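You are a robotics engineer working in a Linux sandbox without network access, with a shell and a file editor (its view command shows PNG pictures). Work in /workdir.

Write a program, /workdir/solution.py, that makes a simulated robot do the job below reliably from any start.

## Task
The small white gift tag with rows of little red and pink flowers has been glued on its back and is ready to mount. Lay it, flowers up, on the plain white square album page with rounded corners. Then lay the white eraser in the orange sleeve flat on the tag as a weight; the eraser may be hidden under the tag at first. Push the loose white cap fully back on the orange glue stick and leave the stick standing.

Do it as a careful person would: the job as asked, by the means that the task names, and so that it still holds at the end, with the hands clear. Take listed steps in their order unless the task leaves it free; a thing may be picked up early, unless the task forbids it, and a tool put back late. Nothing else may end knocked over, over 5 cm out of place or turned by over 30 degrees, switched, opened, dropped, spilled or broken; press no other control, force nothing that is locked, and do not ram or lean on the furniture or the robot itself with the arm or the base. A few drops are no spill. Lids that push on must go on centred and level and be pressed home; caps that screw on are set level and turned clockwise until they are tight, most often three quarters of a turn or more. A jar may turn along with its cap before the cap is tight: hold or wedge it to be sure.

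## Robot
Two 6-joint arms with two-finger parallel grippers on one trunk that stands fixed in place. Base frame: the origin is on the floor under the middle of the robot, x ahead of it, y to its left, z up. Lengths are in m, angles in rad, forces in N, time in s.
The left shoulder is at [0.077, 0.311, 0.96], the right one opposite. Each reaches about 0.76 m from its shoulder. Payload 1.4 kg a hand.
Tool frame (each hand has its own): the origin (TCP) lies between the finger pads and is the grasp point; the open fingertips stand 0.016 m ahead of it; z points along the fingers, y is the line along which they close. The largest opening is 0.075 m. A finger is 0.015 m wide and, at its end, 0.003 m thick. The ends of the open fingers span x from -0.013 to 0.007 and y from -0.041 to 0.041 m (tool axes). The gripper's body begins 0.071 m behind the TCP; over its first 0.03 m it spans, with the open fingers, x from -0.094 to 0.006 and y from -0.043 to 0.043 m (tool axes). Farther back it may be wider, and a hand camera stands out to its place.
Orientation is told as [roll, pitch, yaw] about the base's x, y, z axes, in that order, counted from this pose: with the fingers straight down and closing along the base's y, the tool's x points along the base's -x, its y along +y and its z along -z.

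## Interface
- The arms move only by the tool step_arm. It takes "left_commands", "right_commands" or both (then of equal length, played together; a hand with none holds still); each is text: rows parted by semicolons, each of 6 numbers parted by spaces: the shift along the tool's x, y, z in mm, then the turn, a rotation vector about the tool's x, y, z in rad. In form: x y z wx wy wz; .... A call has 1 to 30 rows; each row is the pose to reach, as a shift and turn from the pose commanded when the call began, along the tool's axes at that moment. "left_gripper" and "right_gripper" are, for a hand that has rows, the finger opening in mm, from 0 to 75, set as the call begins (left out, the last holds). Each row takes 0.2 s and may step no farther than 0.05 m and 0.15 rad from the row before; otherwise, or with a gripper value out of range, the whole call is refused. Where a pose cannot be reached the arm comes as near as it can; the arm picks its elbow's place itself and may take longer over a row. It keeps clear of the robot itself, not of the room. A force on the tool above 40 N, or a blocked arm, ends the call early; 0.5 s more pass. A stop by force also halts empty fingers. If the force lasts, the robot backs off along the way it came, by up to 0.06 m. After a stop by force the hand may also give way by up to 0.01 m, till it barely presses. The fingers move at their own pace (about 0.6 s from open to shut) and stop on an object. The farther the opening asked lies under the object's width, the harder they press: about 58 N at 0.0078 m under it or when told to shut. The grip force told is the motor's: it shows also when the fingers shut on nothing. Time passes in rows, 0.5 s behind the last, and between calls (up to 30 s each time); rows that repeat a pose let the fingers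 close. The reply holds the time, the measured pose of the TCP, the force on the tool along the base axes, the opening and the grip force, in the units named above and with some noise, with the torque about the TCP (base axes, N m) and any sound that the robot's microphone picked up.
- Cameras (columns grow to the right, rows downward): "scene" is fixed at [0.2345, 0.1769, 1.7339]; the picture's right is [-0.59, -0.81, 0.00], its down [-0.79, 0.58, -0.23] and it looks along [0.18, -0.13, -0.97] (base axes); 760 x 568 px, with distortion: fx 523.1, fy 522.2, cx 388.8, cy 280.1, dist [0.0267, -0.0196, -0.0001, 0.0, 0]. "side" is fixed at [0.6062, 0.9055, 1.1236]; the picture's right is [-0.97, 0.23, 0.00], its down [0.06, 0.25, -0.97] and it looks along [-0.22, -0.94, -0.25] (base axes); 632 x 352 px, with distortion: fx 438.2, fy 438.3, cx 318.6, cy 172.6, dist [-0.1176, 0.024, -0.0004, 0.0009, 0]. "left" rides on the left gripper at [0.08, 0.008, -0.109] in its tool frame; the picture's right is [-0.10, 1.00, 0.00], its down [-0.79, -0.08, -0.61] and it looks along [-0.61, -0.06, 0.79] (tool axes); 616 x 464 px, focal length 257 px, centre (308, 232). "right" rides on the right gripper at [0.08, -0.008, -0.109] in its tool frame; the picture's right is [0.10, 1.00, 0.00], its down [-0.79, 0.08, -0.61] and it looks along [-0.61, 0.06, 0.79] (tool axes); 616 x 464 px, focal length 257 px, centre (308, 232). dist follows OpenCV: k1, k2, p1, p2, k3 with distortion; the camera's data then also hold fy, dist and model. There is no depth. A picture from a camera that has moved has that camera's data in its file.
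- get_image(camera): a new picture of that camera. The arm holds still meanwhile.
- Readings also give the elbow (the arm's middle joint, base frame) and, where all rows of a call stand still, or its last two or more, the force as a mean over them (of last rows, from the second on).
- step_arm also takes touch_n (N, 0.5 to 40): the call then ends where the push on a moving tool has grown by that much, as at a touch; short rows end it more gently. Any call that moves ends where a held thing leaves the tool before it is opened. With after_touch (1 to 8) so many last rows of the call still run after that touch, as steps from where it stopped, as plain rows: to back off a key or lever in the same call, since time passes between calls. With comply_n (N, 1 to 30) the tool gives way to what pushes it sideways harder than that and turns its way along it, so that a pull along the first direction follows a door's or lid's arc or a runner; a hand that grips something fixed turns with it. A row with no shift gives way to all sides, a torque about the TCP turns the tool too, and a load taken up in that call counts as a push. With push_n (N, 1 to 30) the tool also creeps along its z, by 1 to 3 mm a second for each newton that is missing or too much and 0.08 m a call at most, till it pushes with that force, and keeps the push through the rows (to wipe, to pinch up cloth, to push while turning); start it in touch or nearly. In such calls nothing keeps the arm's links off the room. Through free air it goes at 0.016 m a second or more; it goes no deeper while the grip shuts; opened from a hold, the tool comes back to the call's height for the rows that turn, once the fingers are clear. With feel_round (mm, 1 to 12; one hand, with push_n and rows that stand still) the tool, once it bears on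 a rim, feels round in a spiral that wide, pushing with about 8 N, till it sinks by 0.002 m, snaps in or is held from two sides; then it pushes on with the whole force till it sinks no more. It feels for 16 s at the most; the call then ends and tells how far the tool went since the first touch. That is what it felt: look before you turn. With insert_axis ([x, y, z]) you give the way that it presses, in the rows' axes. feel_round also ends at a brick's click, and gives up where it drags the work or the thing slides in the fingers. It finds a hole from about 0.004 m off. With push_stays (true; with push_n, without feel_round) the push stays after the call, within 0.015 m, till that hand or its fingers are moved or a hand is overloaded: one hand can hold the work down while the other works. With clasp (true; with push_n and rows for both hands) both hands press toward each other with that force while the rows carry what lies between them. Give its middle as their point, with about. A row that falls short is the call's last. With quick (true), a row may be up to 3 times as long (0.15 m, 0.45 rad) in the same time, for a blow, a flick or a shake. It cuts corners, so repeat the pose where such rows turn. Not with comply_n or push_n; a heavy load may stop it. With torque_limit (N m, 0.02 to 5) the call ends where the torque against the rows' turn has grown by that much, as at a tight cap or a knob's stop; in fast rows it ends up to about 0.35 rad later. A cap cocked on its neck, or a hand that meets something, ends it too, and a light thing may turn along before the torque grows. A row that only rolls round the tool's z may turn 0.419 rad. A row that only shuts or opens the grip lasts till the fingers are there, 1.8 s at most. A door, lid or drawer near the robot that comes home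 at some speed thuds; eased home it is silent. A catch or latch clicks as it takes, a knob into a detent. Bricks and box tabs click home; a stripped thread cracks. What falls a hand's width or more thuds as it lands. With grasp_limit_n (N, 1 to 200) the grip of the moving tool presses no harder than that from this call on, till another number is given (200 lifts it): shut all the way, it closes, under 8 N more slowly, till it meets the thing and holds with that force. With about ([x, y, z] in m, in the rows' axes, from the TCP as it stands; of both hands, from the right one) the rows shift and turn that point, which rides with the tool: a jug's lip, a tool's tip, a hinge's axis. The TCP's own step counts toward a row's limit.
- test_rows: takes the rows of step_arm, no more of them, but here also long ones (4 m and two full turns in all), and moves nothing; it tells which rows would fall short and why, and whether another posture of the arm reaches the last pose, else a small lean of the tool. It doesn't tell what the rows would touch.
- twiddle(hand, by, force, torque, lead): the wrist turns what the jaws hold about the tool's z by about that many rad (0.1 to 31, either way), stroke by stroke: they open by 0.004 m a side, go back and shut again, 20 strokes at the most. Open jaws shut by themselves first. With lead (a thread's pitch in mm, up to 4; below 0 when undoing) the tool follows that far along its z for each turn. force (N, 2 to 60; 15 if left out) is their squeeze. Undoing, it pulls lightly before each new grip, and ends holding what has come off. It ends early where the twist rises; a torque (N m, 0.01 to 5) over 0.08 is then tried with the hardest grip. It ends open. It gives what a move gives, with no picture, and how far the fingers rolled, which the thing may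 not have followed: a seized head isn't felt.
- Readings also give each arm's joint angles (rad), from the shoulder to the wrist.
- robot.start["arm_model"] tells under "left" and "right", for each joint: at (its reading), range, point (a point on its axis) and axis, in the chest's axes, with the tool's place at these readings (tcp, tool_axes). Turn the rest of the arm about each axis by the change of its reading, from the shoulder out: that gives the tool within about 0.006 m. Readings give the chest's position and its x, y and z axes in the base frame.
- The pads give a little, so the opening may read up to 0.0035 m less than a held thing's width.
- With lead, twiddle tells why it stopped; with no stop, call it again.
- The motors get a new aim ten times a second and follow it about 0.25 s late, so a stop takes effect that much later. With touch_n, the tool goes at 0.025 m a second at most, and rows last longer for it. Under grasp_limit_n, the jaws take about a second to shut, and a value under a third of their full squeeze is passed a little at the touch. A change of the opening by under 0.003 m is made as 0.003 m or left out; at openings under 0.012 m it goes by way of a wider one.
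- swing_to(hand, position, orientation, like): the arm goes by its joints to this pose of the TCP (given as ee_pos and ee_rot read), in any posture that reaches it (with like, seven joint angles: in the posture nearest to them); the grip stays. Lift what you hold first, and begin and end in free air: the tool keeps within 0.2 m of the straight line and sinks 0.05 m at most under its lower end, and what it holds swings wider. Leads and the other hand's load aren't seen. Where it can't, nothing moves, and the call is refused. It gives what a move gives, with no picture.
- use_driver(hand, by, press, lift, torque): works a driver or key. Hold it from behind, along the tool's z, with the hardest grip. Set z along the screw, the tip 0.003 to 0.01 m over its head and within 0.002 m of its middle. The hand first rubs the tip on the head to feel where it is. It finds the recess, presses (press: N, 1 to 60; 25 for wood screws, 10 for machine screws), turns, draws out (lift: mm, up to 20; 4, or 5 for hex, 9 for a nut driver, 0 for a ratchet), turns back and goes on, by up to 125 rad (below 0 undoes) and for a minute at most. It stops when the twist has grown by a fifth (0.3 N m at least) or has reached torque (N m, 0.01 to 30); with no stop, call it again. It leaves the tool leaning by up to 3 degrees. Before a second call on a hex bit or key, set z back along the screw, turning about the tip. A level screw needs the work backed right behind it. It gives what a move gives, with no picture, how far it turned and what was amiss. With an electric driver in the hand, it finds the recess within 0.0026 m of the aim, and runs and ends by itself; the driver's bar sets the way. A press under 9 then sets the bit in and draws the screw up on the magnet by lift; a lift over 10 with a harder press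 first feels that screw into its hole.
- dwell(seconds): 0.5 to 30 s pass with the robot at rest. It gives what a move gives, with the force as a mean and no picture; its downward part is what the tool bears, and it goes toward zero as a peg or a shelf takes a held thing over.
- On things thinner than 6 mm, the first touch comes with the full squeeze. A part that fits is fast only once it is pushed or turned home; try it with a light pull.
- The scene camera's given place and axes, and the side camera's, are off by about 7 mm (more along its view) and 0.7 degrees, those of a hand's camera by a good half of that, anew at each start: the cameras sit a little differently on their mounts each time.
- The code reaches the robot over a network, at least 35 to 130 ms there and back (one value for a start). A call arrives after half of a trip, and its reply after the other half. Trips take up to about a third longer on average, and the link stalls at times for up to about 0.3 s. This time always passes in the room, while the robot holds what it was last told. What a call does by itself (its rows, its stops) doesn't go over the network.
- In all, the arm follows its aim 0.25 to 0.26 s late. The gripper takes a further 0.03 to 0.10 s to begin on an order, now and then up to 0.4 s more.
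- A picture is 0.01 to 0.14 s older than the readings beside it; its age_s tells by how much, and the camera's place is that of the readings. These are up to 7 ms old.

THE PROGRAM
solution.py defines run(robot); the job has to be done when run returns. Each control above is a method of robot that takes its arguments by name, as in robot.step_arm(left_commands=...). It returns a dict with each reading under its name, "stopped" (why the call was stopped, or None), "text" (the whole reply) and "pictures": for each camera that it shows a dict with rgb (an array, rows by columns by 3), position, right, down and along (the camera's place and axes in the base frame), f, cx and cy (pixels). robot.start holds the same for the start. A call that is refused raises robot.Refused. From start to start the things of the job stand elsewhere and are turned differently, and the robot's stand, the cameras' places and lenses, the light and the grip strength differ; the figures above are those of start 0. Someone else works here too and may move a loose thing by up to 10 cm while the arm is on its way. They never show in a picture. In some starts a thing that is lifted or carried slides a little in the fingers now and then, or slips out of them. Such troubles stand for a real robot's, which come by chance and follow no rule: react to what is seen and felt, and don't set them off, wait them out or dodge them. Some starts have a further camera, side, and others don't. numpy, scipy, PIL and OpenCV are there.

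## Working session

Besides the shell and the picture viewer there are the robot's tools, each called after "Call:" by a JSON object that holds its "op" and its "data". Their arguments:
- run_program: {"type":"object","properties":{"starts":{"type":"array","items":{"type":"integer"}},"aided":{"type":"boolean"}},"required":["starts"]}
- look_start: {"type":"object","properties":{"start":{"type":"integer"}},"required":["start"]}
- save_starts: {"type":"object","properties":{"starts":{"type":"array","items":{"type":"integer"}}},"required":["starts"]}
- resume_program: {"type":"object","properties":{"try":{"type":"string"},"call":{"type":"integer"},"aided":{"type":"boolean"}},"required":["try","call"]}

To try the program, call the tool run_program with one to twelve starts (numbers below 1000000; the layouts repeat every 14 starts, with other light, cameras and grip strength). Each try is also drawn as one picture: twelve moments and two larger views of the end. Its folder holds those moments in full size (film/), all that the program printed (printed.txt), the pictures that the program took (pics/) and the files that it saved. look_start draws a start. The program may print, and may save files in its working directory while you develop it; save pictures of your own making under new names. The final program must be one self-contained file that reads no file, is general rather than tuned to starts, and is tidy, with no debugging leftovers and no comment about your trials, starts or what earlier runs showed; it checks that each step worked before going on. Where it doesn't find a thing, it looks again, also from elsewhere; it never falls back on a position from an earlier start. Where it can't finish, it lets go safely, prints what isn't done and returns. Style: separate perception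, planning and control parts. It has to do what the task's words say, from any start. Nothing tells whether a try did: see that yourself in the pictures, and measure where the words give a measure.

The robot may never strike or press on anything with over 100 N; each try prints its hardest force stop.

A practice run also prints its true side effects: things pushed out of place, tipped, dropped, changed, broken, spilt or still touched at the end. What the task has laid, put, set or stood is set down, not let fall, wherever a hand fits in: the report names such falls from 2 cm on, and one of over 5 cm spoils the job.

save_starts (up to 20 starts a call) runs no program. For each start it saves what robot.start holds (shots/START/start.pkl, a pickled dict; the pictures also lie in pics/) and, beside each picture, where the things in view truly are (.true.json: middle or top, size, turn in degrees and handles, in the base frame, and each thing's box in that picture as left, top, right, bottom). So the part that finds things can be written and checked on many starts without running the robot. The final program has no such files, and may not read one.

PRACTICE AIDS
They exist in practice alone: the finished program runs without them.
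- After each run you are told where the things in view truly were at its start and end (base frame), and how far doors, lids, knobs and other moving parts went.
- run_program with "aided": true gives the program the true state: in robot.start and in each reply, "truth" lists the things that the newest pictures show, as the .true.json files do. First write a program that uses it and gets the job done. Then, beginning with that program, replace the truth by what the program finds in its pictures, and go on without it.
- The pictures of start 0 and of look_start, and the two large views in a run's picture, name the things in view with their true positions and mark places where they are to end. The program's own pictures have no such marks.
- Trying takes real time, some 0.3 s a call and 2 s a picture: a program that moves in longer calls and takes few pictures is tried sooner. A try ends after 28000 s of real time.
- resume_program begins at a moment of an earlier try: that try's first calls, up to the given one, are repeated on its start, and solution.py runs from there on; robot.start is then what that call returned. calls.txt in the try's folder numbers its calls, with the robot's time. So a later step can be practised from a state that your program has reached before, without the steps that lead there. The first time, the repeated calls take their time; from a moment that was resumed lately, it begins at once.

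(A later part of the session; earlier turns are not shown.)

Call:
{"op": "run_program", "data": {"starts": [216,118,202,95,81,89,201,79,97,212], "aided": true}}

```text
start 216: the program crashed; ended at 6 s after 6 calls; force stops 0; side effects: none; picture: runs/069_start216/film.png
truly, at the start (base frame, m): floral tag middle [0.499, 0.26, 0.772], turned -90.0 degrees; album page middle [0.531, -0.038, 0.76], turned 34.0 degrees; eraser middle [0.5, 0.26, 0.766], turned -90.0 degrees; glue stick middle [0.603, -0.134, 0.803], turned 88.0 degrees; glue stick cap middle [0.44, -0.15, 0.777], turned -90.0 degrees; glue core middle [0.603, -0.134, 0.823], slid to -0.0 (shut 0.0, open 0.012); glue stick knob middle [0.603, -0.134, 0.764], turned to -0.0 degrees (shut 0.0, open 720.0)
truly, at the end (base frame, m): floral tag middle [0.499, 0.26, 0.772], turned -90.0 degrees; album page middle [0.531, -0.038, 0.76], turned 34.0 degrees; eraser middle [0.5, 0.26, 0.766], turned -90.0 degrees; glue stick middle [0.603, -0.134, 0.803], turned 88.0 degrees; plain gift tag middle [0.683, 0.465, 0.76], turned 121.0 degrees; clip jaw middle [0.769, 0.152, 0.768], turned to 2.0 degrees (shut 0.0, open 32.0); tag end middle [0.706, 0.479, 0.76], turned to 0.0 degrees (shut 0.0, open 80.0); tin lid middle [0.801, 0.342, 0.774], turned to -0.0 degrees (shut 0.0, open 115.0); eyelet tin middle [0.801, 0.342, 0.767], turned -127.0 degrees; glue bottle middle [0.801, 0.114, 0.782], turned 146.0 degrees; booklet middle [0.814, 0.143, 0.763], turned -78.0 degrees; booklet cover middle [0.814, 0.142, 0.764], turned to -0.0 degrees (shut 0.0, open 178.0); tag end middle [0.83, 0.191, 0.766], turned to -0.0 degrees (shut 0.0, open 80.0); floral-backed gift tag middle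 [0.83, 0.166, 0.765], turned -177.0 degrees; tag end middle [0.726, 0.541, 0.76], turned to 0.0 degrees (shut 0.0, open 80.0); glue stick cap middle [0.44, -0.15, 0.777], turned -90.0 degrees
truly, parts that move: glue core slides from 0 (shut) to 12 (open) mm: -0 at the start, -0 to -0 on the way, -0 at the end; glue stick knob turns from 0 (shut) to 720 (open) degrees: -0 at the start, -0 to -0 on the way, -0 at the end; clip jaw turns from 0 (shut) to 32 (open) degrees: 2 at the start, 2 to 2 on the way, 2 at the end; tag end turns from 0 (shut) to 80 (open) degrees: 0 at the start, 0 to 0 on the way, 0 at the end; tin lid turns from 0 (shut) to 115 (open) degrees: -0 at the start, -0 to -0 on the way, -0 at the end; booklet cover turns from 0 (shut) to 178 (open) degrees: -0 at the start, -0 to -0 on the way, -0 at the end; tag end turns from 0 (shut) to 80 (open) degrees: -0 at the start, -0 to -0 on the way, -0 at the end; tag end turns from 0 (shut) to 80 (open) degrees: 0 at the start, 0 to 0 on the way, 0 at the end
Traceback (most recent call last):
  File "solution.py", line 1874, in run
    if tag_step.carry_out():
       ~~~~~~~~~~~~~~~~~~^^
  File "solution.py", line 1427, in carry_out
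    self.attempt()
    ~~~~~~~~~~~~^^
  File "solution.py", line 1512, in attempt
    self.take(TAG_KIND, (3, 8))
    ~~~~~~~~~^^^^^^^^^^^^^^^^^^
  File "solution.py", line 1556, in take
    tag = scene.seek(arm, kind)
  File "solution.py", line 1380, in seek
    pose = self.look_for(arm, kind, place)
  File "solution.py", line 1369, in look_for
    sighting = locate(arm.look(), kind, place)
                      ~~~~~~~~^^
  File "solution.py", line 1199, in look
    self.read(reply)
    ~~~~~~~~~^^^^^^^
  File "solution.py", line 1162, in read
    rotation = Rotation.from_euler("xyz", reading("ee_rot")).as_matrix() @ FINGERS_DOWN
                                          ~~~~~~~^^^^^^^^^^
  File "solution.py", line 1160, in reading
    return np.array(reply[f"{self.side}_{name}"], float)
                    ~~~~~^^^^^^^^^^^^^^^^^^^^^^^
KeyError: 'left_ee_rot'

start 118: the program crashed; ended at 5 s after 6 calls; force stops 0; side effects: none; picture: runs/069_start118/film.png
truly, at the start (base frame, m): floral tag middle [0.499, 0.26, 0.772], turned -90.0 degrees; album page middle [0.531, -0.038, 0.76], turned 34.0 degrees; eraser middle [0.5, 0.26, 0.766], turned -90.0 degrees; glue stick middle [0.603, -0.134, 0.803], turned 88.0 degrees; glue stick cap middle [0.44, -0.15, 0.777], turned -90.0 degrees; glue core middle [0.603, -0.134, 0.823], slid to -0.0 (shut 0.0, open 0.012); glue stick knob middle [0.603, -0.134, 0.764], turned to -0.0 degrees (shut 0.0, open 720.0)
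truly, at the end (base frame, m): floral tag middle [0.499, 0.26, 0.772], turned -90.0 degrees; album page middle [0.531, -0.038, 0.76], turned 34.0 degrees; eraser middle [0.5, 0.26, 0.766], turned -90.0 degrees; glue stick middle [0.603, -0.134, 0.803], turned 88.0 degrees; plain gift tag middle [0.683, 0.465, 0.76], turned 121.0 degrees; sewing clip middle [0.767, 0.152, 0.765], turned 4.0 degrees; clip jaw middle [0.769, 0.152, 0.768], turned to 2.0 degrees (shut 0.0, open 32.0); tag end middle [0.706, 0.479, 0.76], turned to 0.0 degrees (shut 0.0, open 80.0); tin lid middle [0.801, 0.342, 0.774], turned to -0.0 degrees (shut 0.0, open 115.0); eyelet tin middle [0.801, 0.342, 0.767], turned -127.0 degrees; glue bottle middle [0.801, 0.114, 0.782], turned 146.0 degrees; booklet middle [0.814, 0.143, 0.763], turned -78.0 degrees; booklet cover middle [0.814, 0.142, 0.764], turned to -0.0 degrees (shut 0.0, open 178.0); tag end middle [0.83, 0.191, 0.766], turned to -0.0 degrees (shut 0.0, open 80.0); floral-backed gift tag middle [0.83, 0.166, 0.765], turned -177.0 degrees; glue stick cap middle [0.44, -0.15, 0.777], turned -90.0 degrees
truly, parts that move: glue core slides from 0 (shut) to 12 (open) mm: -0 at the start, -0 to -0 on the way, -0 at the end; glue stick knob turns from 0 (shut) to 720 (open) degrees: -0 at the start, -0 to -0 on the way, -0 at the end; clip jaw turns from 0 (shut) to 32 (open) degrees: 2 at the start, 2 to 2 on the way, 2 at the end; tag end turns from 0 (shut) to 80 (open) degrees: 0 at the start, 0 to 0 on the way, 0 at the end; tin lid turns from 0 (shut) to 115 (open) degrees: -0 at the start, -0 to -0 on the way, -0 at the end; booklet cover turns from 0 (shut) to 178 (open) degrees: -0 at the start, -0 to -0 on the way, -0 at the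 end; tag end turns from 0 (shut) to 80 (open) degrees: -0 at the start, -0 to -0 on the way, -0 at the end
Traceback (most recent call last):
  File "solution.py", line 1874, in run
    if tag_step.carry_out():
       ~~~~~~~~~~~~~~~~~~^^
  File "solution.py", line 1427, in carry_out
    self.attempt()
    ~~~~~~~~~~~~^^
  File "solution.py", line 1512, in attempt
    self.take(TAG_KIND, (3, 8))
    ~~~~~~~~~^^^^^^^^^^^^^^^^^^
  File "solution.py", line 1556, in take
    tag = scene.seek(arm, kind)
  File "solution.py", line 1380, in seek
    pose = self.look_for(arm, kind, place)
  File "solution.py", line 1369, in look_for
    sighting = locate(arm.look(), kind, place)
                      ~~~~~~~~^^
  File "solution.py", line 1199, in look
    self.read(reply)
    ~~~~~~~~~^^^^^^^
  File "solution.py", line 1162, in read
    rotation = Rotation.from_euler("xyz", reading("ee_rot")).as_matrix() @ FINGERS_DOWN
                                          ~~~~~~~^^^^^^^^^^
  File "solution.py", line 1160, in reading
    return np.array(reply[f"{self.side}_{name}"], float)
                    ~~~~~^^^^^^^^^^^^^^^^^^^^^^^
KeyError: 'left_ee_rot'

start 202: the program crashed; ended at 5 s after 6 calls; force stops 0; side effects: none; picture: runs/069_start202/film.png
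truly, at the start (base frame, m): floral tag middle [0.499, 0.26, 0.772], turned -90.0 degrees; album page middle [0.531, -0.038, 0.76], turned 34.0 degrees; eraser middle [0.5, 0.26, 0.766], turned -90.0 degrees; glue stick middle [0.603, -0.134, 0.803], turned 88.0 degrees; glue stick cap middle [0.44, -0.15, 0.777], turned -90.0 degrees; glue core middle [0.603, -0.134, 0.823], slid to -0.0 (shut 0.0, open 0.012); glue stick knob middle [0.603, -0.134, 0.764], turned to -0.0 degrees (shut 0.0, open 720.0)
truly, at the end (base frame, m): floral tag middle [0.499, 0.26, 0.772], turned -90.0 degrees; album page middle [0.531, -0.038, 0.76], turned 34.0 degrees; eraser middle [0.5, 0.26, 0.766], turned -90.0 degrees; glue stick middle [0.603, -0.134, 0.803], turned 88.0 degrees; plain gift tag middle [0.683, 0.465, 0.76], turned 121.0 degrees; sewing clip middle [0.767, 0.152, 0.765], turned 4.0 degrees; clip jaw middle [0.769, 0.152, 0.768], turned to 2.0 degrees (shut 0.0, open 32.0); tag end middle [0.706, 0.479, 0.76], turned to 0.0 degrees (shut 0.0, open 80.0); tin lid middle [0.801, 0.342, 0.774], turned to -0.0 degrees (shut 0.0, open 115.0); eyelet tin middle [0.801, 0.342, 0.767], turned -127.0 degrees; glue bottle middle [0.801, 0.114, 0.782], turned 146.0 degrees; booklet middle [0.814, 0.143, 0.763], turned -78.0 degrees; booklet cover middle [0.814, 0.142, 0.764], turned to -0.0 degrees (shut 0.0, open 178.0); tag end middle [0.83, 0.191, 0.766], turned to -0.0 degrees (shut 0.0, open 80.0); floral-backed gift tag middle [0.83, 0.166, 0.765], turned -177.0 degrees; glue stick cap middle [0.44, -0.15, 0.777], turned -90.0 degrees
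truly, parts that move: glue core slides from 0 (shut) to 12 (open) mm: -0 at the start, -0 to -0 on the way, -0 at the end; glue stick knob turns from 0 (shut) to 720 (open) degrees: -0 at the start, -0 to -0 on the way, -0 at the end; clip jaw turns from 0 (shut) to 32 (open) degrees: 2 at the start, 2 to 2 on the way, 2 at the end; tag end turns from 0 (shut) to 80 (open) degrees: 0 at the start, 0 to 0 on the way, 0 at the end; tin lid turns from 0 (shut) to 115 (open) degrees: -0 at the start, -0 to -0 on the way, -0 at the end; booklet cover turns from 0 (shut) to 178 (open) degrees: -0 at the start, -0 to -0 on the way, -0 at the end; tag end turns from 0 (shut) to 80 (open) degrees: -0 at the start, -0 to -0 on the way, -0 at the end
Traceback (most recent call last):
  File "solution.py", line 1874, in run
    if tag_step.carry_out():
       ~~~~~~~~~~~~~~~~~~^^
  File "solution.py", line 1427, in carry_out
    self.attempt()
    ~~~~~~~~~~~~^^
  File "solution.py", line 1512, in attempt
    self.take(TAG_KIND, (3, 8))
    ~~~~~~~~~^^^^^^^^^^^^^^^^^^
  File "solution.py", line 1556, in take
    tag = scene.seek(arm, kind)
  File "solution.py", line 1380, in seek
    pose = self.look_for(arm, kind, place)
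  File "solution.py", line 1369, in look_for
    sighting = locate(arm.look(), kind, place)
                      ~~~~~~~~^^
  File "solution.py", line 1199, in look
    self.read(reply)
    ~~~~~~~~~^^^^^^^
  File "solution.py", line 1162, in read
    rotation = Rotation.from_euler("xyz", reading("ee_rot")).as_matrix() @ FINGERS_DOWN
                                          ~~~~~~~^^^^^^^^^^
  File "solution.py", line 1160, in reading
    return np.array(reply[f"{self.side}_{name}"], float)
                    ~~~~~^^^^^^^^^^^^^^^^^^^^^^^
KeyError: 'left_ee_rot'

start 95: the program crashed; ended at 6 s after 6 calls; force stops 0; side effects: none; picture: runs/069_start95/film.png
truly, at the start (base frame, m): floral tag middle [0.499, 0.21, 0.772], turned -90.0 degrees; album page middle [0.523, 0.034, 0.76], turned -85.0 degrees; eraser middle [0.5, 0.21, 0.766], turned -90.0 degrees; glue stick middle [0.622, -0.227, 0.803], turned 18.0 degrees; glue stick cap middle [0.44, -0.2, 0.777], turned -90.0 degrees; glue core middle [0.622, -0.227, 0.823], slid to -0.0 (shut 0.0, open 0.012); glue stick knob middle [0.622, -0.227, 0.764], turned to -0.0 degrees (shut 0.0, open 720.0)
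truly, at the end (base frame, m): floral tag middle [0.499, 0.21, 0.772], turned -90.0 degrees; album page middle [0.523, 0.034, 0.76], turned -85.0 degrees; eraser middle [0.5, 0.21, 0.766], turned -90.0 degrees; glue stick middle [0.622, -0.227, 0.803], turned 18.0 degrees; plain gift tag middle [0.683, 0.415, 0.76], turned 121.0 degrees; sewing clip middle [0.767, 0.102, 0.765], turned 4.0 degrees; clip jaw middle [0.769, 0.102, 0.768], turned to 2.0 degrees (shut 0.0, open 32.0); tag end middle [0.706, 0.429, 0.76], turned to 0.0 degrees (shut 0.0, open 80.0); tin lid middle [0.801, 0.292, 0.774], turned to -0.0 degrees (shut 0.0, open 115.0); glue stick cap middle [0.44, -0.2, 0.777], turned -90.0 degrees; eyelet tin middle [0.801, 0.292, 0.767], turned -127.0 degrees; glue bottle middle [0.801, 0.064, 0.782], turned 146.0 degrees; booklet middle [0.814, 0.093, 0.763], turned -78.0 degrees; booklet cover middle [0.814, 0.092, 0.764], turned to -0.0 degrees (shut 0.0, open 178.0); tag end middle [0.83, 0.141, 0.766], turned to -0.0 degrees (shut 0.0, open 80.0); floral-backed gift tag middle [0.83, 0.116, 0.765], turned -177.0 degrees
truly, parts that move: glue core slides from 0 (shut) to 12 (open) mm: -0 at the start, -0 to -0 on the way, -0 at the end; glue stick knob turns from 0 (shut) to 720 (open) degrees: -0 at the start, -0 to -0 on the way, -0 at the end; clip jaw turns from 0 (shut) to 32 (open) degrees: 2 at the start, 2 to 2 on the way, 2 at the end; tag end turns from 0 (shut) to 80 (open) degrees: 0 at the start, 0 to 0 on the way, 0 at the end; tin lid turns from 0 (shut) to 115 (open) degrees: -0 at the start, -0 to -0 on the way, -0 at the end; booklet cover turns from 0 (shut) to 178 (open) degrees: -0 at the start, -0 to -0 on the way, -0 at the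 end; tag end turns from 0 (shut) to 80 (open) degrees: -0 at the start, -0 to -0 on the way, -0 at the end
Traceback (most recent call last):
  File "solution.py", line 1874, in run
    if tag_step.carry_out():
       ~~~~~~~~~~~~~~~~~~^^
  File "solution.py", line 1427, in carry_out
    self.attempt()
    ~~~~~~~~~~~~^^
  File "solution.py", line 1512, in attempt
    self.take(TAG_KIND, (3, 8))
    ~~~~~~~~~^^^^^^^^^^^^^^^^^^
  File "solution.py", line 1556, in take
    tag = scene.seek(arm, kind)
  File "solution.py", line 1380, in seek
    pose = self.look_for(arm, kind, place)
  File "solution.py", line 1369, in look_for
    sighting = locate(arm.look(), kind, place)
                      ~~~~~~~~^^
  File "solution.py", line 1199, in look
    self.read(reply)
    ~~~~~~~~~^^^^^^^
  File "solution.py", line 1162, in read
    rotation = Rotation.from_euler("xyz", reading("ee_rot")).as_matrix() @ FINGERS_DOWN
                                          ~~~~~~~^^^^^^^^^^
  File "solution.py", line 1160, in reading
    return np.array(reply[f"{self.side}_{name}"], float)
                    ~~~~~^^^^^^^^^^^^^^^^^^^^^^^
KeyError: 'left_ee_rot'

start 81: the program crashed; ended at 5 s after 6 calls; force stops 0; side effects: none; picture: runs/069_start81/film.png
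truly, at the start (base frame, m): floral tag middle [0.499, 0.21, 0.772], turned -90.0 degrees; album page middle [0.523, 0.034, 0.76], turned -85.0 degrees; eraser middle [0.5, 0.21, 0.766], turned -90.0 degrees; glue stick middle [0.622, -0.227, 0.803], turned 18.0 degrees; glue stick cap middle [0.44, -0.2, 0.777], turned -90.0 degrees; glue core middle [0.622, -0.227, 0.823], slid to -0.0 (shut 0.0, open 0.012); glue stick knob middle [0.622, -0.227, 0.764], turned to -0.0 degrees (shut 0.0, open 720.0)
truly, at the end (base frame, m): floral tag middle [0.499, 0.21, 0.772], turned -90.0 degrees; album page middle [0.523, 0.034, 0.76], turned -85.0 degrees; eraser middle [0.5, 0.21, 0.766], turned -90.0 degrees; glue stick middle [0.622, -0.227, 0.803], turned 18.0 degrees; plain gift tag middle [0.683, 0.415, 0.76], turned 121.0 degrees; sewing clip middle [0.767, 0.102, 0.765], turned 4.0 degrees; clip jaw middle [0.769, 0.102, 0.768], turned to 2.0 degrees (shut 0.0, open 32.0); tag end middle [0.706, 0.429, 0.76], turned to 0.0 degrees (shut 0.0, open 80.0); tin lid middle [0.801, 0.292, 0.774], turned to -0.0 degrees (shut 0.0, open 115.0); eyelet tin middle [0.801, 0.292, 0.767], turned -127.0 degrees; glue bottle middle [0.801, 0.064, 0.782], turned 146.0 degrees; glue stick cap middle [0.44, -0.2, 0.777], turned -90.0 degrees; booklet middle [0.814, 0.093, 0.763], turned -78.0 degrees; booklet cover middle [0.814, 0.092, 0.764], turned to -0.0 degrees (shut 0.0, open 178.0); tag end middle [0.83, 0.141, 0.766], turned to -0.0 degrees (shut 0.0, open 80.0); floral-backed gift tag middle [0.83, 0.116, 0.765], turned -177.0 degrees
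truly, parts that move: glue core slides from 0 (shut) to 12 (open) mm: -0 at the start, -0 to -0 on the way, -0 at the end; glue stick knob turns from 0 (shut) to 720 (open) degrees: -0 at the start, -0 to -0 on the way, -0 at the end; clip jaw turns from 0 (shut) to 32 (open) degrees: 2 at the start, 2 to 2 on the way, 2 at the end; tag end turns from 0 (shut) to 80 (open) degrees: 0 at the start, 0 to 0 on the way, 0 at the end; tin lid turns from 0 (shut) to 115 (open) degrees: -0 at the start, -0 to -0 on the way, -0 at the end; booklet cover turns from 0 (shut) to 178 (open) degrees: -0 at the start, -0 to -0 on the way, -0 at the end; tag end turns from 0 (shut) to 80 (open) degrees: -0 at the start, -0 to -0 on the way, -0 at the end
Traceback (most recent call last):
  File "solution.py", line 1874, in run
    if tag_step.carry_out():
       ~~~~~~~~~~~~~~~~~~^^
  File "solution.py", line 1427, in carry_out
    self.attempt()
    ~~~~~~~~~~~~^^
  File "solution.py", line 1512, in attempt
    self.take(TAG_KIND, (3, 8))
    ~~~~~~~~~^^^^^^^^^^^^^^^^^^
  File "solution.py", line 1556, in take
    tag = scene.seek(arm, kind)
  File "solution.py", line 1380, in seek
    pose = self.look_for(arm, kind, place)
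  File "solution.py", line 1369, in look_for
    sighting = locate(arm.look(), kind, place)
                      ~~~~~~~~^^
  File "solution.py", line 1199, in look
    self.read(reply)
    ~~~~~~~~~^^^^^^^
  File "solution.py", line 1162, in read
    rotation = Rotation.from_euler("xyz", reading("ee_rot")).as_matrix() @ FINGERS_DOWN
                                          ~~~~~~~^^^^^^^^^^
  File "solution.py", line 1160, in reading
    return np.array(reply[f"{self.side}_{name}"], float)
                    ~~~~~^^^^^^^^^^^^^^^^^^^^^^^
KeyError: 'left_ee_rot'

start 89: the program crashed; ended at 6 s after 6 calls; force stops 0; side effects: none; picture: runs/069_start89/film.png
truly, at the start (base frame, m): floral tag middle [0.499, 0.21, 0.772], turned -90.0 degrees; album page middle [0.452, 0.008, 0.76], turned 45.0 degrees; eraser middle [0.5, 0.21, 0.766], turned -90.0 degrees; glue stick middle [0.591, -0.196, 0.803], turned 0.0 degrees; glue stick cap middle [0.44, -0.2, 0.777], turned -90.0 degrees; glue core middle [0.591, -0.196, 0.823], slid to -0.0 (shut 0.0, open 0.012); glue stick knob middle [0.591, -0.196, 0.764], turned to -0.0 degrees (shut 0.0, open 720.0)
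truly, at the end (base frame, m): floral tag middle [0.499, 0.21, 0.772], turned -90.0 degrees; album page middle [0.452, 0.008, 0.76], turned 45.0 degrees; eraser middle [0.5, 0.21, 0.766], turned -90.0 degrees; glue stick middle [0.591, -0.196, 0.803], turned 0.0 degrees; plain gift tag middle [0.683, 0.415, 0.76], turned 121.0 degrees; clip jaw middle [0.769, 0.102, 0.768], turned to 2.0 degrees (shut 0.0, open 32.0); tag end middle [0.706, 0.429, 0.76], turned to 0.0 degrees (shut 0.0, open 80.0); tin lid middle [0.801, 0.292, 0.774], turned to -0.0 degrees (shut 0.0, open 115.0); eyelet tin middle [0.801, 0.292, 0.767], turned -127.0 degrees; glue stick cap middle [0.44, -0.2, 0.777], turned -90.0 degrees; glue bottle middle [0.801, 0.064, 0.782], turned 146.0 degrees; booklet middle [0.814, 0.093, 0.763], turned -78.0 degrees; booklet cover middle [0.814, 0.092, 0.764], turned to -0.0 degrees (shut 0.0, open 178.0); tag end middle [0.83, 0.141, 0.766], turned to -0.0 degrees (shut 0.0, open 80.0); floral-backed gift tag middle [0.83, 0.116, 0.765], turned -177.0 degrees; tag end middle [0.726, 0.491, 0.76], turned to 0.0 degrees (shut 0.0, open 80.0)
truly, parts that move: glue core slides from 0 (shut) to 12 (open) mm: -0 at the start, -0 to -0 on the way, -0 at the end; glue stick knob turns from 0 (shut) to 720 (open) degrees: -0 at the start, -0 to -0 on the way, -0 at the end; clip jaw turns from 0 (shut) to 32 (open) degrees: 2 at the start, 2 to 2 on the way, 2 at the end; tag end turns from 0 (shut) to 80 (open) degrees: 0 at the start, 0 to 0 on the way, 0 at the end; tin lid turns from 0 (shut) to 115 (open) degrees: -0 at the start, -0 to -0 on the way, -0 at the end; booklet cover turns from 0 (shut) to 178 (open) degrees: -0 at the start, -0 to -0 on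 the way, -0 at the end; tag end turns from 0 (shut) to 80 (open) degrees: -0 at the start, -0 to -0 on the way, -0 at the end; tag end turns from 0 (shut) to 80 (open) degrees: 0 at the start, 0 to 0 on the way, 0 at the end
Traceback (most recent call last):
  File "solution.py", line 1874, in run
    if tag_step.carry_out():
       ~~~~~~~~~~~~~~~~~~^^
  File "solution.py", line 1427, in carry_out
    self.attempt()
    ~~~~~~~~~~~~^^
  File "solution.py", line 1512, in attempt
    self.take(TAG_KIND, (3, 8))
    ~~~~~~~~~^^^^^^^^^^^^^^^^^^
  File "solution.py", line 1556, in take
    tag = scene.seek(arm, kind)
  File "solution.py", line 1380, in seek
    pose = self.look_for(arm, kind, place)
  File "solution.py", line 1369, in look_for
    sighting = locate(arm.look(), kind, place)
                      ~~~~~~~~^^
  File "solution.py", line 1199, in look
    self.read(reply)
    ~~~~~~~~~^^^^^^^
  File "solution.py", line 1162, in read
    rotation = Rotation.from_euler("xyz", reading("ee_rot")).as_matrix() @ FINGERS_DOWN
                                          ~~~~~~~^^^^^^^^^^
  File "solution.py", line 1160, in reading
    return np.array(reply[f"{self.side}_{name}"], float)
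                    ~~~~~^^^^^^^^^^^^^^^^^^^^^^^
KeyError: 'left_ee_rot'

start 201: the program crashed; ended at 6 s after 6 calls; force stops 0; side effects: none; picture: runs/069_start201/film.png
truly, at the start (base frame, m): floral tag middle [0.499, 0.21, 0.772], turned -90.0 degrees; album page middle [0.452, 0.008, 0.76], turned 45.0 degrees; eraser middle [0.5, 0.21, 0.766], turned -90.0 degrees; glue stick middle [0.591, -0.196, 0.803], turned 0.0 degrees; glue stick cap middle [0.44, -0.2, 0.777], turned -90.0 degrees; glue core middle [0.591, -0.196, 0.823], slid to -0.0 (shut 0.0, open 0.012); glue stick knob middle [0.591, -0.196, 0.764], turned to -0.0 degrees (shut 0.0, open 720.0)
truly, at the end (base frame, m): floral tag middle [0.499, 0.21, 0.772], turned -90.0 degrees; album page middle [0.452, 0.008, 0.76], turned 45.0 degrees; eraser middle [0.5, 0.21, 0.766], turned -90.0 degrees; glue stick middle [0.591, -0.196, 0.803], turned 0.0 degrees; plain gift tag middle [0.683, 0.415, 0.76], turned 121.0 degrees; tag end middle [0.706, 0.429, 0.76], turned to 0.0 degrees (shut 0.0, open 80.0); clip jaw middle [0.769, 0.102, 0.768], turned to 2.0 degrees (shut 0.0, open 32.0); tin lid middle [0.801, 0.292, 0.774], turned to -0.0 degrees (shut 0.0, open 115.0); glue stick cap middle [0.44, -0.2, 0.777], turned -90.0 degrees; eyelet tin middle [0.801, 0.292, 0.767], turned -127.0 degrees; tag end middle [0.726, 0.491, 0.76], turned to 0.0 degrees (shut 0.0, open 80.0); plain gift tag middle [0.71, 0.512, 0.76], turned 38.0 degrees; glue bottle middle [0.801, 0.064, 0.782], turned 146.0 degrees; booklet middle [0.814, 0.093, 0.763], turned -78.0 degrees; booklet cover middle [0.814, 0.092, 0.764], turned to -0.0 degrees (shut 0.0, open 178.0);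 tag end middle [0.83, 0.141, 0.766], turned to -0.0 degrees (shut 0.0, open 80.0)
truly, parts that move: glue core slides from 0 (shut) to 12 (open) mm: -0 at the start, -0 to -0 on the way, -0 at the end; glue stick knob turns from 0 (shut) to 720 (open) degrees: -0 at the start, -0 to -0 on the way, -0 at the end; tag end turns from 0 (shut) to 80 (open) degrees: 0 at the start, 0 to 0 on the way, 0 at the end; clip jaw turns from 0 (shut) to 32 (open) degrees: 2 at the start, 2 to 2 on the way, 2 at the end; tin lid turns from 0 (shut) to 115 (open) degrees: -0 at the start, -0 to -0 on the way, -0 at the end; tag end turns from 0 (shut) to 80 (open) degrees: 0 at the start, 0 to 0 on the way, 0 at the end; booklet cover turns from 0 (shut) to 178 (open) degrees: -0 at the start, -0 to -0 on the way, -0 at the end; tag end turns from 0 (shut) to 80 (open) degrees: -0 at the start, -0 to -0 on the way, -0 at the end
Traceback (most recent call last):
  File "solution.py", line 1874, in run
    if tag_step.carry_out():
       ~~~~~~~~~~~~~~~~~~^^
  File "solution.py", line 1427, in carry_out
    self.attempt()
    ~~~~~~~~~~~~^^
  File "solution.py", line 1512, in attempt
    self.take(TAG_KIND, (3, 8))
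    ~~~~~~~~~^^^^^^^^^^^^^^^^^^
  File "solution.py", line 1556, in take
    tag = scene.seek(arm, kind)
  File "solution.py", line 1380, in seek
    pose = self.look_for(arm, kind, place)
  File "solution.py", line 1369, in look_for
    sighting = locate(arm.look(), kind, place)
                      ~~~~~~~~^^
  File "solution.py", line 1199, in look
    self.read(reply)
    ~~~~~~~~~^^^^^^^
  File "solution.py", line 1162, in read
    rotation = Rotation.from_euler("xyz", reading("ee_rot")).as_matrix() @ FINGERS_DOWN
                                          ~~~~~~~^^^^^^^^^^
  File "solution.py", line 1160, in reading
    return np.array(reply[f"{self.side}_{name}"], float)
                    ~~~~~^^^^^^^^^^^^^^^^^^^^^^^
KeyError: 'left_ee_rot'

start 79: the program crashed; ended at 5 s after 6 calls; force stops 0; side effects: none; picture: runs/069_start79/film.png
truly, at the start (base frame, m): floral tag middle [0.449, 0.26, 0.772], turned -90.0 degrees; album page middle [0.499, 0.016, 0.76], turned 67.0 degrees; eraser middle [0.45, 0.26, 0.766], turned -90.0 degrees; glue stick middle [0.445, -0.126, 0.803], turned -148.0 degrees; glue core middle [0.445, -0.126, 0.823], slid to -0.0 (shut 0.0, open 0.012); glue stick cap middle [0.39, -0.15, 0.777], turned -90.0 degrees; glue stick knob middle [0.445, -0.126, 0.764], turned to -0.0 degrees (shut 0.0, open 720.0)
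truly, at the end (base frame, m): floral tag middle [0.449, 0.26, 0.772], turned -90.0 degrees; album page middle [0.499, 0.016, 0.76], turned 67.0 degrees; eraser middle [0.45, 0.26, 0.766], turned -90.0 degrees; glue stick middle [0.445, -0.126, 0.803], turned -148.0 degrees; plain gift tag middle [0.633, 0.465, 0.76], turned 121.0 degrees; sewing clip middle [0.717, 0.152, 0.765], turned 4.0 degrees; clip jaw middle [0.719, 0.152, 0.768], turned to 2.0 degrees (shut 0.0, open 32.0); tag end middle [0.656, 0.479, 0.76], turned to 0.0 degrees (shut 0.0, open 80.0); tin lid middle [0.751, 0.342, 0.774], turned to -0.0 degrees (shut 0.0, open 115.0); eyelet tin middle [0.751, 0.342, 0.767], turned -127.0 degrees; glue bottle middle [0.751, 0.114, 0.782], turned 146.0 degrees; glue core middle [0.445, -0.126, 0.823], slid to -0.0 (shut 0.0, open 0.012); booklet middle [0.764, 0.143, 0.763], turned -78.0 degrees; booklet cover middle [0.764, 0.142, 0.764], turned to -0.0 degrees (shut 0.0, open 178.0); glue stick cap middle [0.39, -0.15, 0.777], turned -90.0 degrees; tag end middle [0.78, 0.191, 0.766], turned to -0.0 degrees (shut 0.0, open 80.0)
truly, parts that move: glue core slides from 0 (shut) to 12 (open) mm: -0 at the start, -0 to -0 on the way, -0 at the end; glue stick knob turns from 0 (shut) to 720 (open) degrees: -0 at the start, -0 to -0 on the way, -0 at the end; clip jaw turns from 0 (shut) to 32 (open) degrees: 2 at the start, 2 to 2 on the way, 2 at the end; tag end turns from 0 (shut) to 80 (open) degrees: 0 at the start, 0 to 0 on the way, 0 at the end; tin lid turns from 0 (shut) to 115 (open) degrees: -0 at the start, -0 to -0 on the way, -0 at the end; booklet cover turns from 0 (shut) to 178 (open) degrees: -0 at the start, -0 to -0 on the way, -0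 at the end; tag end turns from 0 (shut) to 80 (open) degrees: -0 at the start, -0 to -0 on the way, -0 at the end
Traceback (most recent call last):
  File "solution.py", line 1874, in run
    if tag_step.carry_out():
       ~~~~~~~~~~~~~~~~~~^^
  File "solution.py", line 1427, in carry_out
    self.attempt()
    ~~~~~~~~~~~~^^
  File "solution.py", line 1512, in attempt
    self.take(TAG_KIND, (3, 8))
    ~~~~~~~~~^^^^^^^^^^^^^^^^^^
  File "solution.py", line 1556, in take
    tag = scene.seek(arm, kind)
  File "solution.py", line 1380, in seek
    pose = self.look_for(arm, kind, place)
  File "solution.py", line 1369, in look_for
    sighting = locate(arm.look(), kind, place)
                      ~~~~~~~~^^
  File "solution.py", line 1199, in look
    self.read(reply)
    ~~~~~~~~~^^^^^^^
  File "solution.py", line 1162, in read
    rotation = Rotation.from_euler("xyz", reading("ee_rot")).as_matrix() @ FINGERS_DOWN
                                          ~~~~~~~^^^^^^^^^^
  File "solution.py", line 1160, in reading
    return np.array(reply[f"{self.side}_{name}"], float)
                    ~~~~~^^^^^^^^^^^^^^^^^^^^^^^
KeyError: 'left_ee_rot'

start 97: the program crashed; ended at 5 s after 6 calls; force stops 0; side effects: none; picture: runs/069_start97/film.png
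truly, at the start (base frame, m): floral tag middle [0.499, 0.21, 0.772], turned -90.0 degrees; album page middle [0.559, 0.062, 0.76], turned -159.0 degrees; eraser middle [0.5, 0.21, 0.766], turned -90.0 degrees; glue stick middle [0.61, -0.207, 0.803], turned -128.0 degrees; glue stick cap middle [0.44, -0.2, 0.777], turned -90.0 degrees; glue core middle [0.61, -0.207, 0.823], slid to -0.0 (shut 0.0, open 0.012); glue stick knob middle [0.61, -0.207, 0.764], turned to -0.0 degrees (shut 0.0, open 720.0)
truly, at the end (base frame, m): floral tag middle [0.499, 0.21, 0.772], turned -90.0 degrees; album page middle [0.559, 0.062, 0.76], turned -159.0 degrees; eraser middle [0.5, 0.21, 0.766], turned -90.0 degrees; glue stick middle [0.61, -0.207, 0.803], turned -128.0 degrees; plain gift tag middle [0.683, 0.415, 0.76], turned 121.0 degrees; sewing clip middle [0.767, 0.102, 0.765], turned 4.0 degrees; clip jaw middle [0.769, 0.102, 0.768], turned to 2.0 degrees (shut 0.0, open 32.0); tag end middle [0.706, 0.429, 0.76], turned to 0.0 degrees (shut 0.0, open 80.0); tin lid middle [0.801, 0.292, 0.774], turned to -0.0 degrees (shut 0.0, open 115.0); eyelet tin middle [0.801, 0.292, 0.767], turned -127.0 degrees; glue bottle middle [0.801, 0.064, 0.782], turned 146.0 degrees; glue stick cap middle [0.44, -0.2, 0.777], turned -90.0 degrees; booklet middle [0.814, 0.093, 0.763], turned -78.0 degrees; booklet cover middle [0.814, 0.092, 0.764], turned to -0.0 degrees (shut 0.0, open 178.0); tag end middle [0.83, 0.141, 0.766], turned to -0.0 degrees (shut 0.0, open 80.0); floral-backed gift tag middle [0.83, 0.116, 0.765], turned -177.0 degrees
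truly, parts that move: glue core slides from 0 (shut) to 12 (open) mm: -0 at the start, -0 to -0 on the way, -0 at the end; glue stick knob turns from 0 (shut) to 720 (open) degrees: -0 at the start, -0 to -0 on the way, -0 at the end; clip jaw turns from 0 (shut) to 32 (open) degrees: 2 at the start, 2 to 2 on the way, 2 at the end; tag end turns from 0 (shut) to 80 (open) degrees: 0 at the start, 0 to 0 on the way, 0 at the end; tin lid turns from 0 (shut) to 115 (open) degrees: -0 at the start, -0 to -0 on the way, -0 at the end; booklet cover turns from 0 (shut) to 178 (open) degrees: -0 at the start, -0 to -0 on the way, -0 at the end; tag end turns from 0 (shut) to 80 (open) degrees: -0 at the start, -0 to -0 on the way, -0 at the end
Traceback (most recent call last):
  File "solution.py", line 1874, in run
    if tag_step.carry_out():
       ~~~~~~~~~~~~~~~~~~^^
  File "solution.py", line 1427, in carry_out
    self.attempt()
    ~~~~~~~~~~~~^^
  File "solution.py", line 1512, in attempt
    self.take(TAG_KIND, (3, 8))
    ~~~~~~~~~^^^^^^^^^^^^^^^^^^
  File "solution.py", line 1556, in take
    tag = scene.seek(arm, kind)
  File "solution.py", line 1380, in seek
    pose = self.look_for(arm, kind, place)
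  File "solution.py", line 1369, in look_for
    sighting = locate(arm.look(), kind, place)
                      ~~~~~~~~^^
  File "solution.py", line 1199, in look
    self.read(reply)
    ~~~~~~~~~^^^^^^^
  File "solution.py", line 1162, in read
    rotation = Rotation.from_euler("xyz", reading("ee_rot")).as_matrix() @ FINGERS_DOWN
                                          ~~~~~~~^^^^^^^^^^
  File "solution.py", line 1160, in reading
    return np.array(reply[f"{self.side}_{name}"], float)
                    ~~~~~^^^^^^^^^^^^^^^^^^^^^^^
KeyError: 'left_ee_rot'

start 212: the program crashed; ended at 5 s after 6 calls; force stops 0; side effects: none; picture: runs/069_start212/film.png
truly, at the start (base frame, m): floral tag middle [0.499, 0.26, 0.772], turned -90.0 degrees; album page middle [0.594, 0.105, 0.76], turned 44.0 degrees; eraser middle [0.5, 0.26, 0.766], turned -90.0 degrees; glue stick middle [0.596, -0.162, 0.803], turned -56.0 degrees; glue stick cap middle [0.44, -0.15, 0.777], turned -90.0 degrees; glue core middle [0.596, -0.162, 0.823], slid to -0.0 (shut 0.0, open 0.012); glue stick knob middle [0.596, -0.162, 0.764], turned to -0.0 degrees (shut 0.0, open 720.0)
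truly, at the end (base frame, m): floral tag middle [0.499, 0.26, 0.772], turned -90.0 degrees; album page middle [0.594, 0.105, 0.76], turned 44.0 degrees; eraser middle [0.5, 0.26, 0.766], turned -90.0 degrees; glue stick middle [0.596, -0.162, 0.803], turned -56.0 degrees; plain gift tag middle [0.683, 0.465, 0.76], turned 121.0 degrees; clip jaw middle [0.769, 0.152, 0.768], turned to 2.0 degrees (shut 0.0, open 32.0); tag end middle [0.706, 0.479, 0.76], turned to 0.0 degrees (shut 0.0, open 80.0); tin lid middle [0.801, 0.342, 0.774], turned to -0.0 degrees (shut 0.0, open 115.0); eyelet tin middle [0.801, 0.342, 0.767], turned -127.0 degrees; glue bottle middle [0.801, 0.114, 0.782], turned 146.0 degrees; booklet middle [0.814, 0.143, 0.763], turned -78.0 degrees; booklet cover middle [0.814, 0.142, 0.764], turned to -0.0 degrees (shut 0.0, open 178.0); tag end middle [0.83, 0.191, 0.766], turned to -0.0 degrees (shut 0.0, open 80.0); floral-backed gift tag middle [0.83, 0.166, 0.765], turned -177.0 degrees; tag end middle [0.726, 0.541, 0.76], turned to 0.0 degrees (shut 0.0, open 80.0); plain gift tag middle [0.71, 0.562, 0.76], turned 38.0 degrees
truly, parts that move: glue core slides from 0 (shut) to 12 (open) mm: -0 at the start, -0 to -0 on the way, -0 at the end; glue stick knob turns from 0 (shut) to 720 (open) degrees: -0 at the start, -0 to -0 on the way, -0 at the end; clip jaw turns from 0 (shut) to 32 (open) degrees: 2 at the start, 2 to 2 on the way, 2 at the end; tag end turns from 0 (shut) to 80 (open) degrees: 0 at the start, 0 to 0 on the way, 0 at the end; tin lid turns from 0 (shut) to 115 (open) degrees: -0 at the start, -0 to -0 on the way, -0 at the end; booklet cover turns from 0 (shut) to 178 (open) degrees: -0 at the start, -0 to -0 on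 the way, -0 at the end; tag end turns from 0 (shut) to 80 (open) degrees: -0 at the start, -0 to -0 on the way, -0 at the end; tag end turns from 0 (shut) to 80 (open) degrees: 0 at the start, 0 to 0 on the way, 0 at the end
Traceback (most recent call last):
  File "solution.py", line 1874, in run
    if tag_step.carry_out():
       ~~~~~~~~~~~~~~~~~~^^
  File "solution.py", line 1427, in carry_out
    self.attempt()
    ~~~~~~~~~~~~^^
  File "solution.py", line 1512, in attempt
    self.take(TAG_KIND, (3, 8))
    ~~~~~~~~~^^^^^^^^^^^^^^^^^^
  File "solution.py", line 1556, in take
    tag = scene.seek(arm, kind)
  File "solution.py", line 1380, in seek
    pose = self.look_for(arm, kind, place)
  File "solution.py", line 1369, in look_for
    sighting = locate(arm.look(), kind, place)
                      ~~~~~~~~^^
  File "solution.py", line 1199, in look
    self.read(reply)
    ~~~~~~~~~^^^^^^^
  File "solution.py", line 1162, in read
    rotation = Rotation.from_euler("xyz", reading("ee_rot")).as_matrix() @ FINGERS_DOWN
                                          ~~~~~~~^^^^^^^^^^
  File "solution.py", line 1160, in reading
    return np.array(reply[f"{self.side}_{name}"], float)
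                    ~~~~~^^^^^^^^^^^^^^^^^^^^^^^
KeyError: 'left_ee_rot'
```

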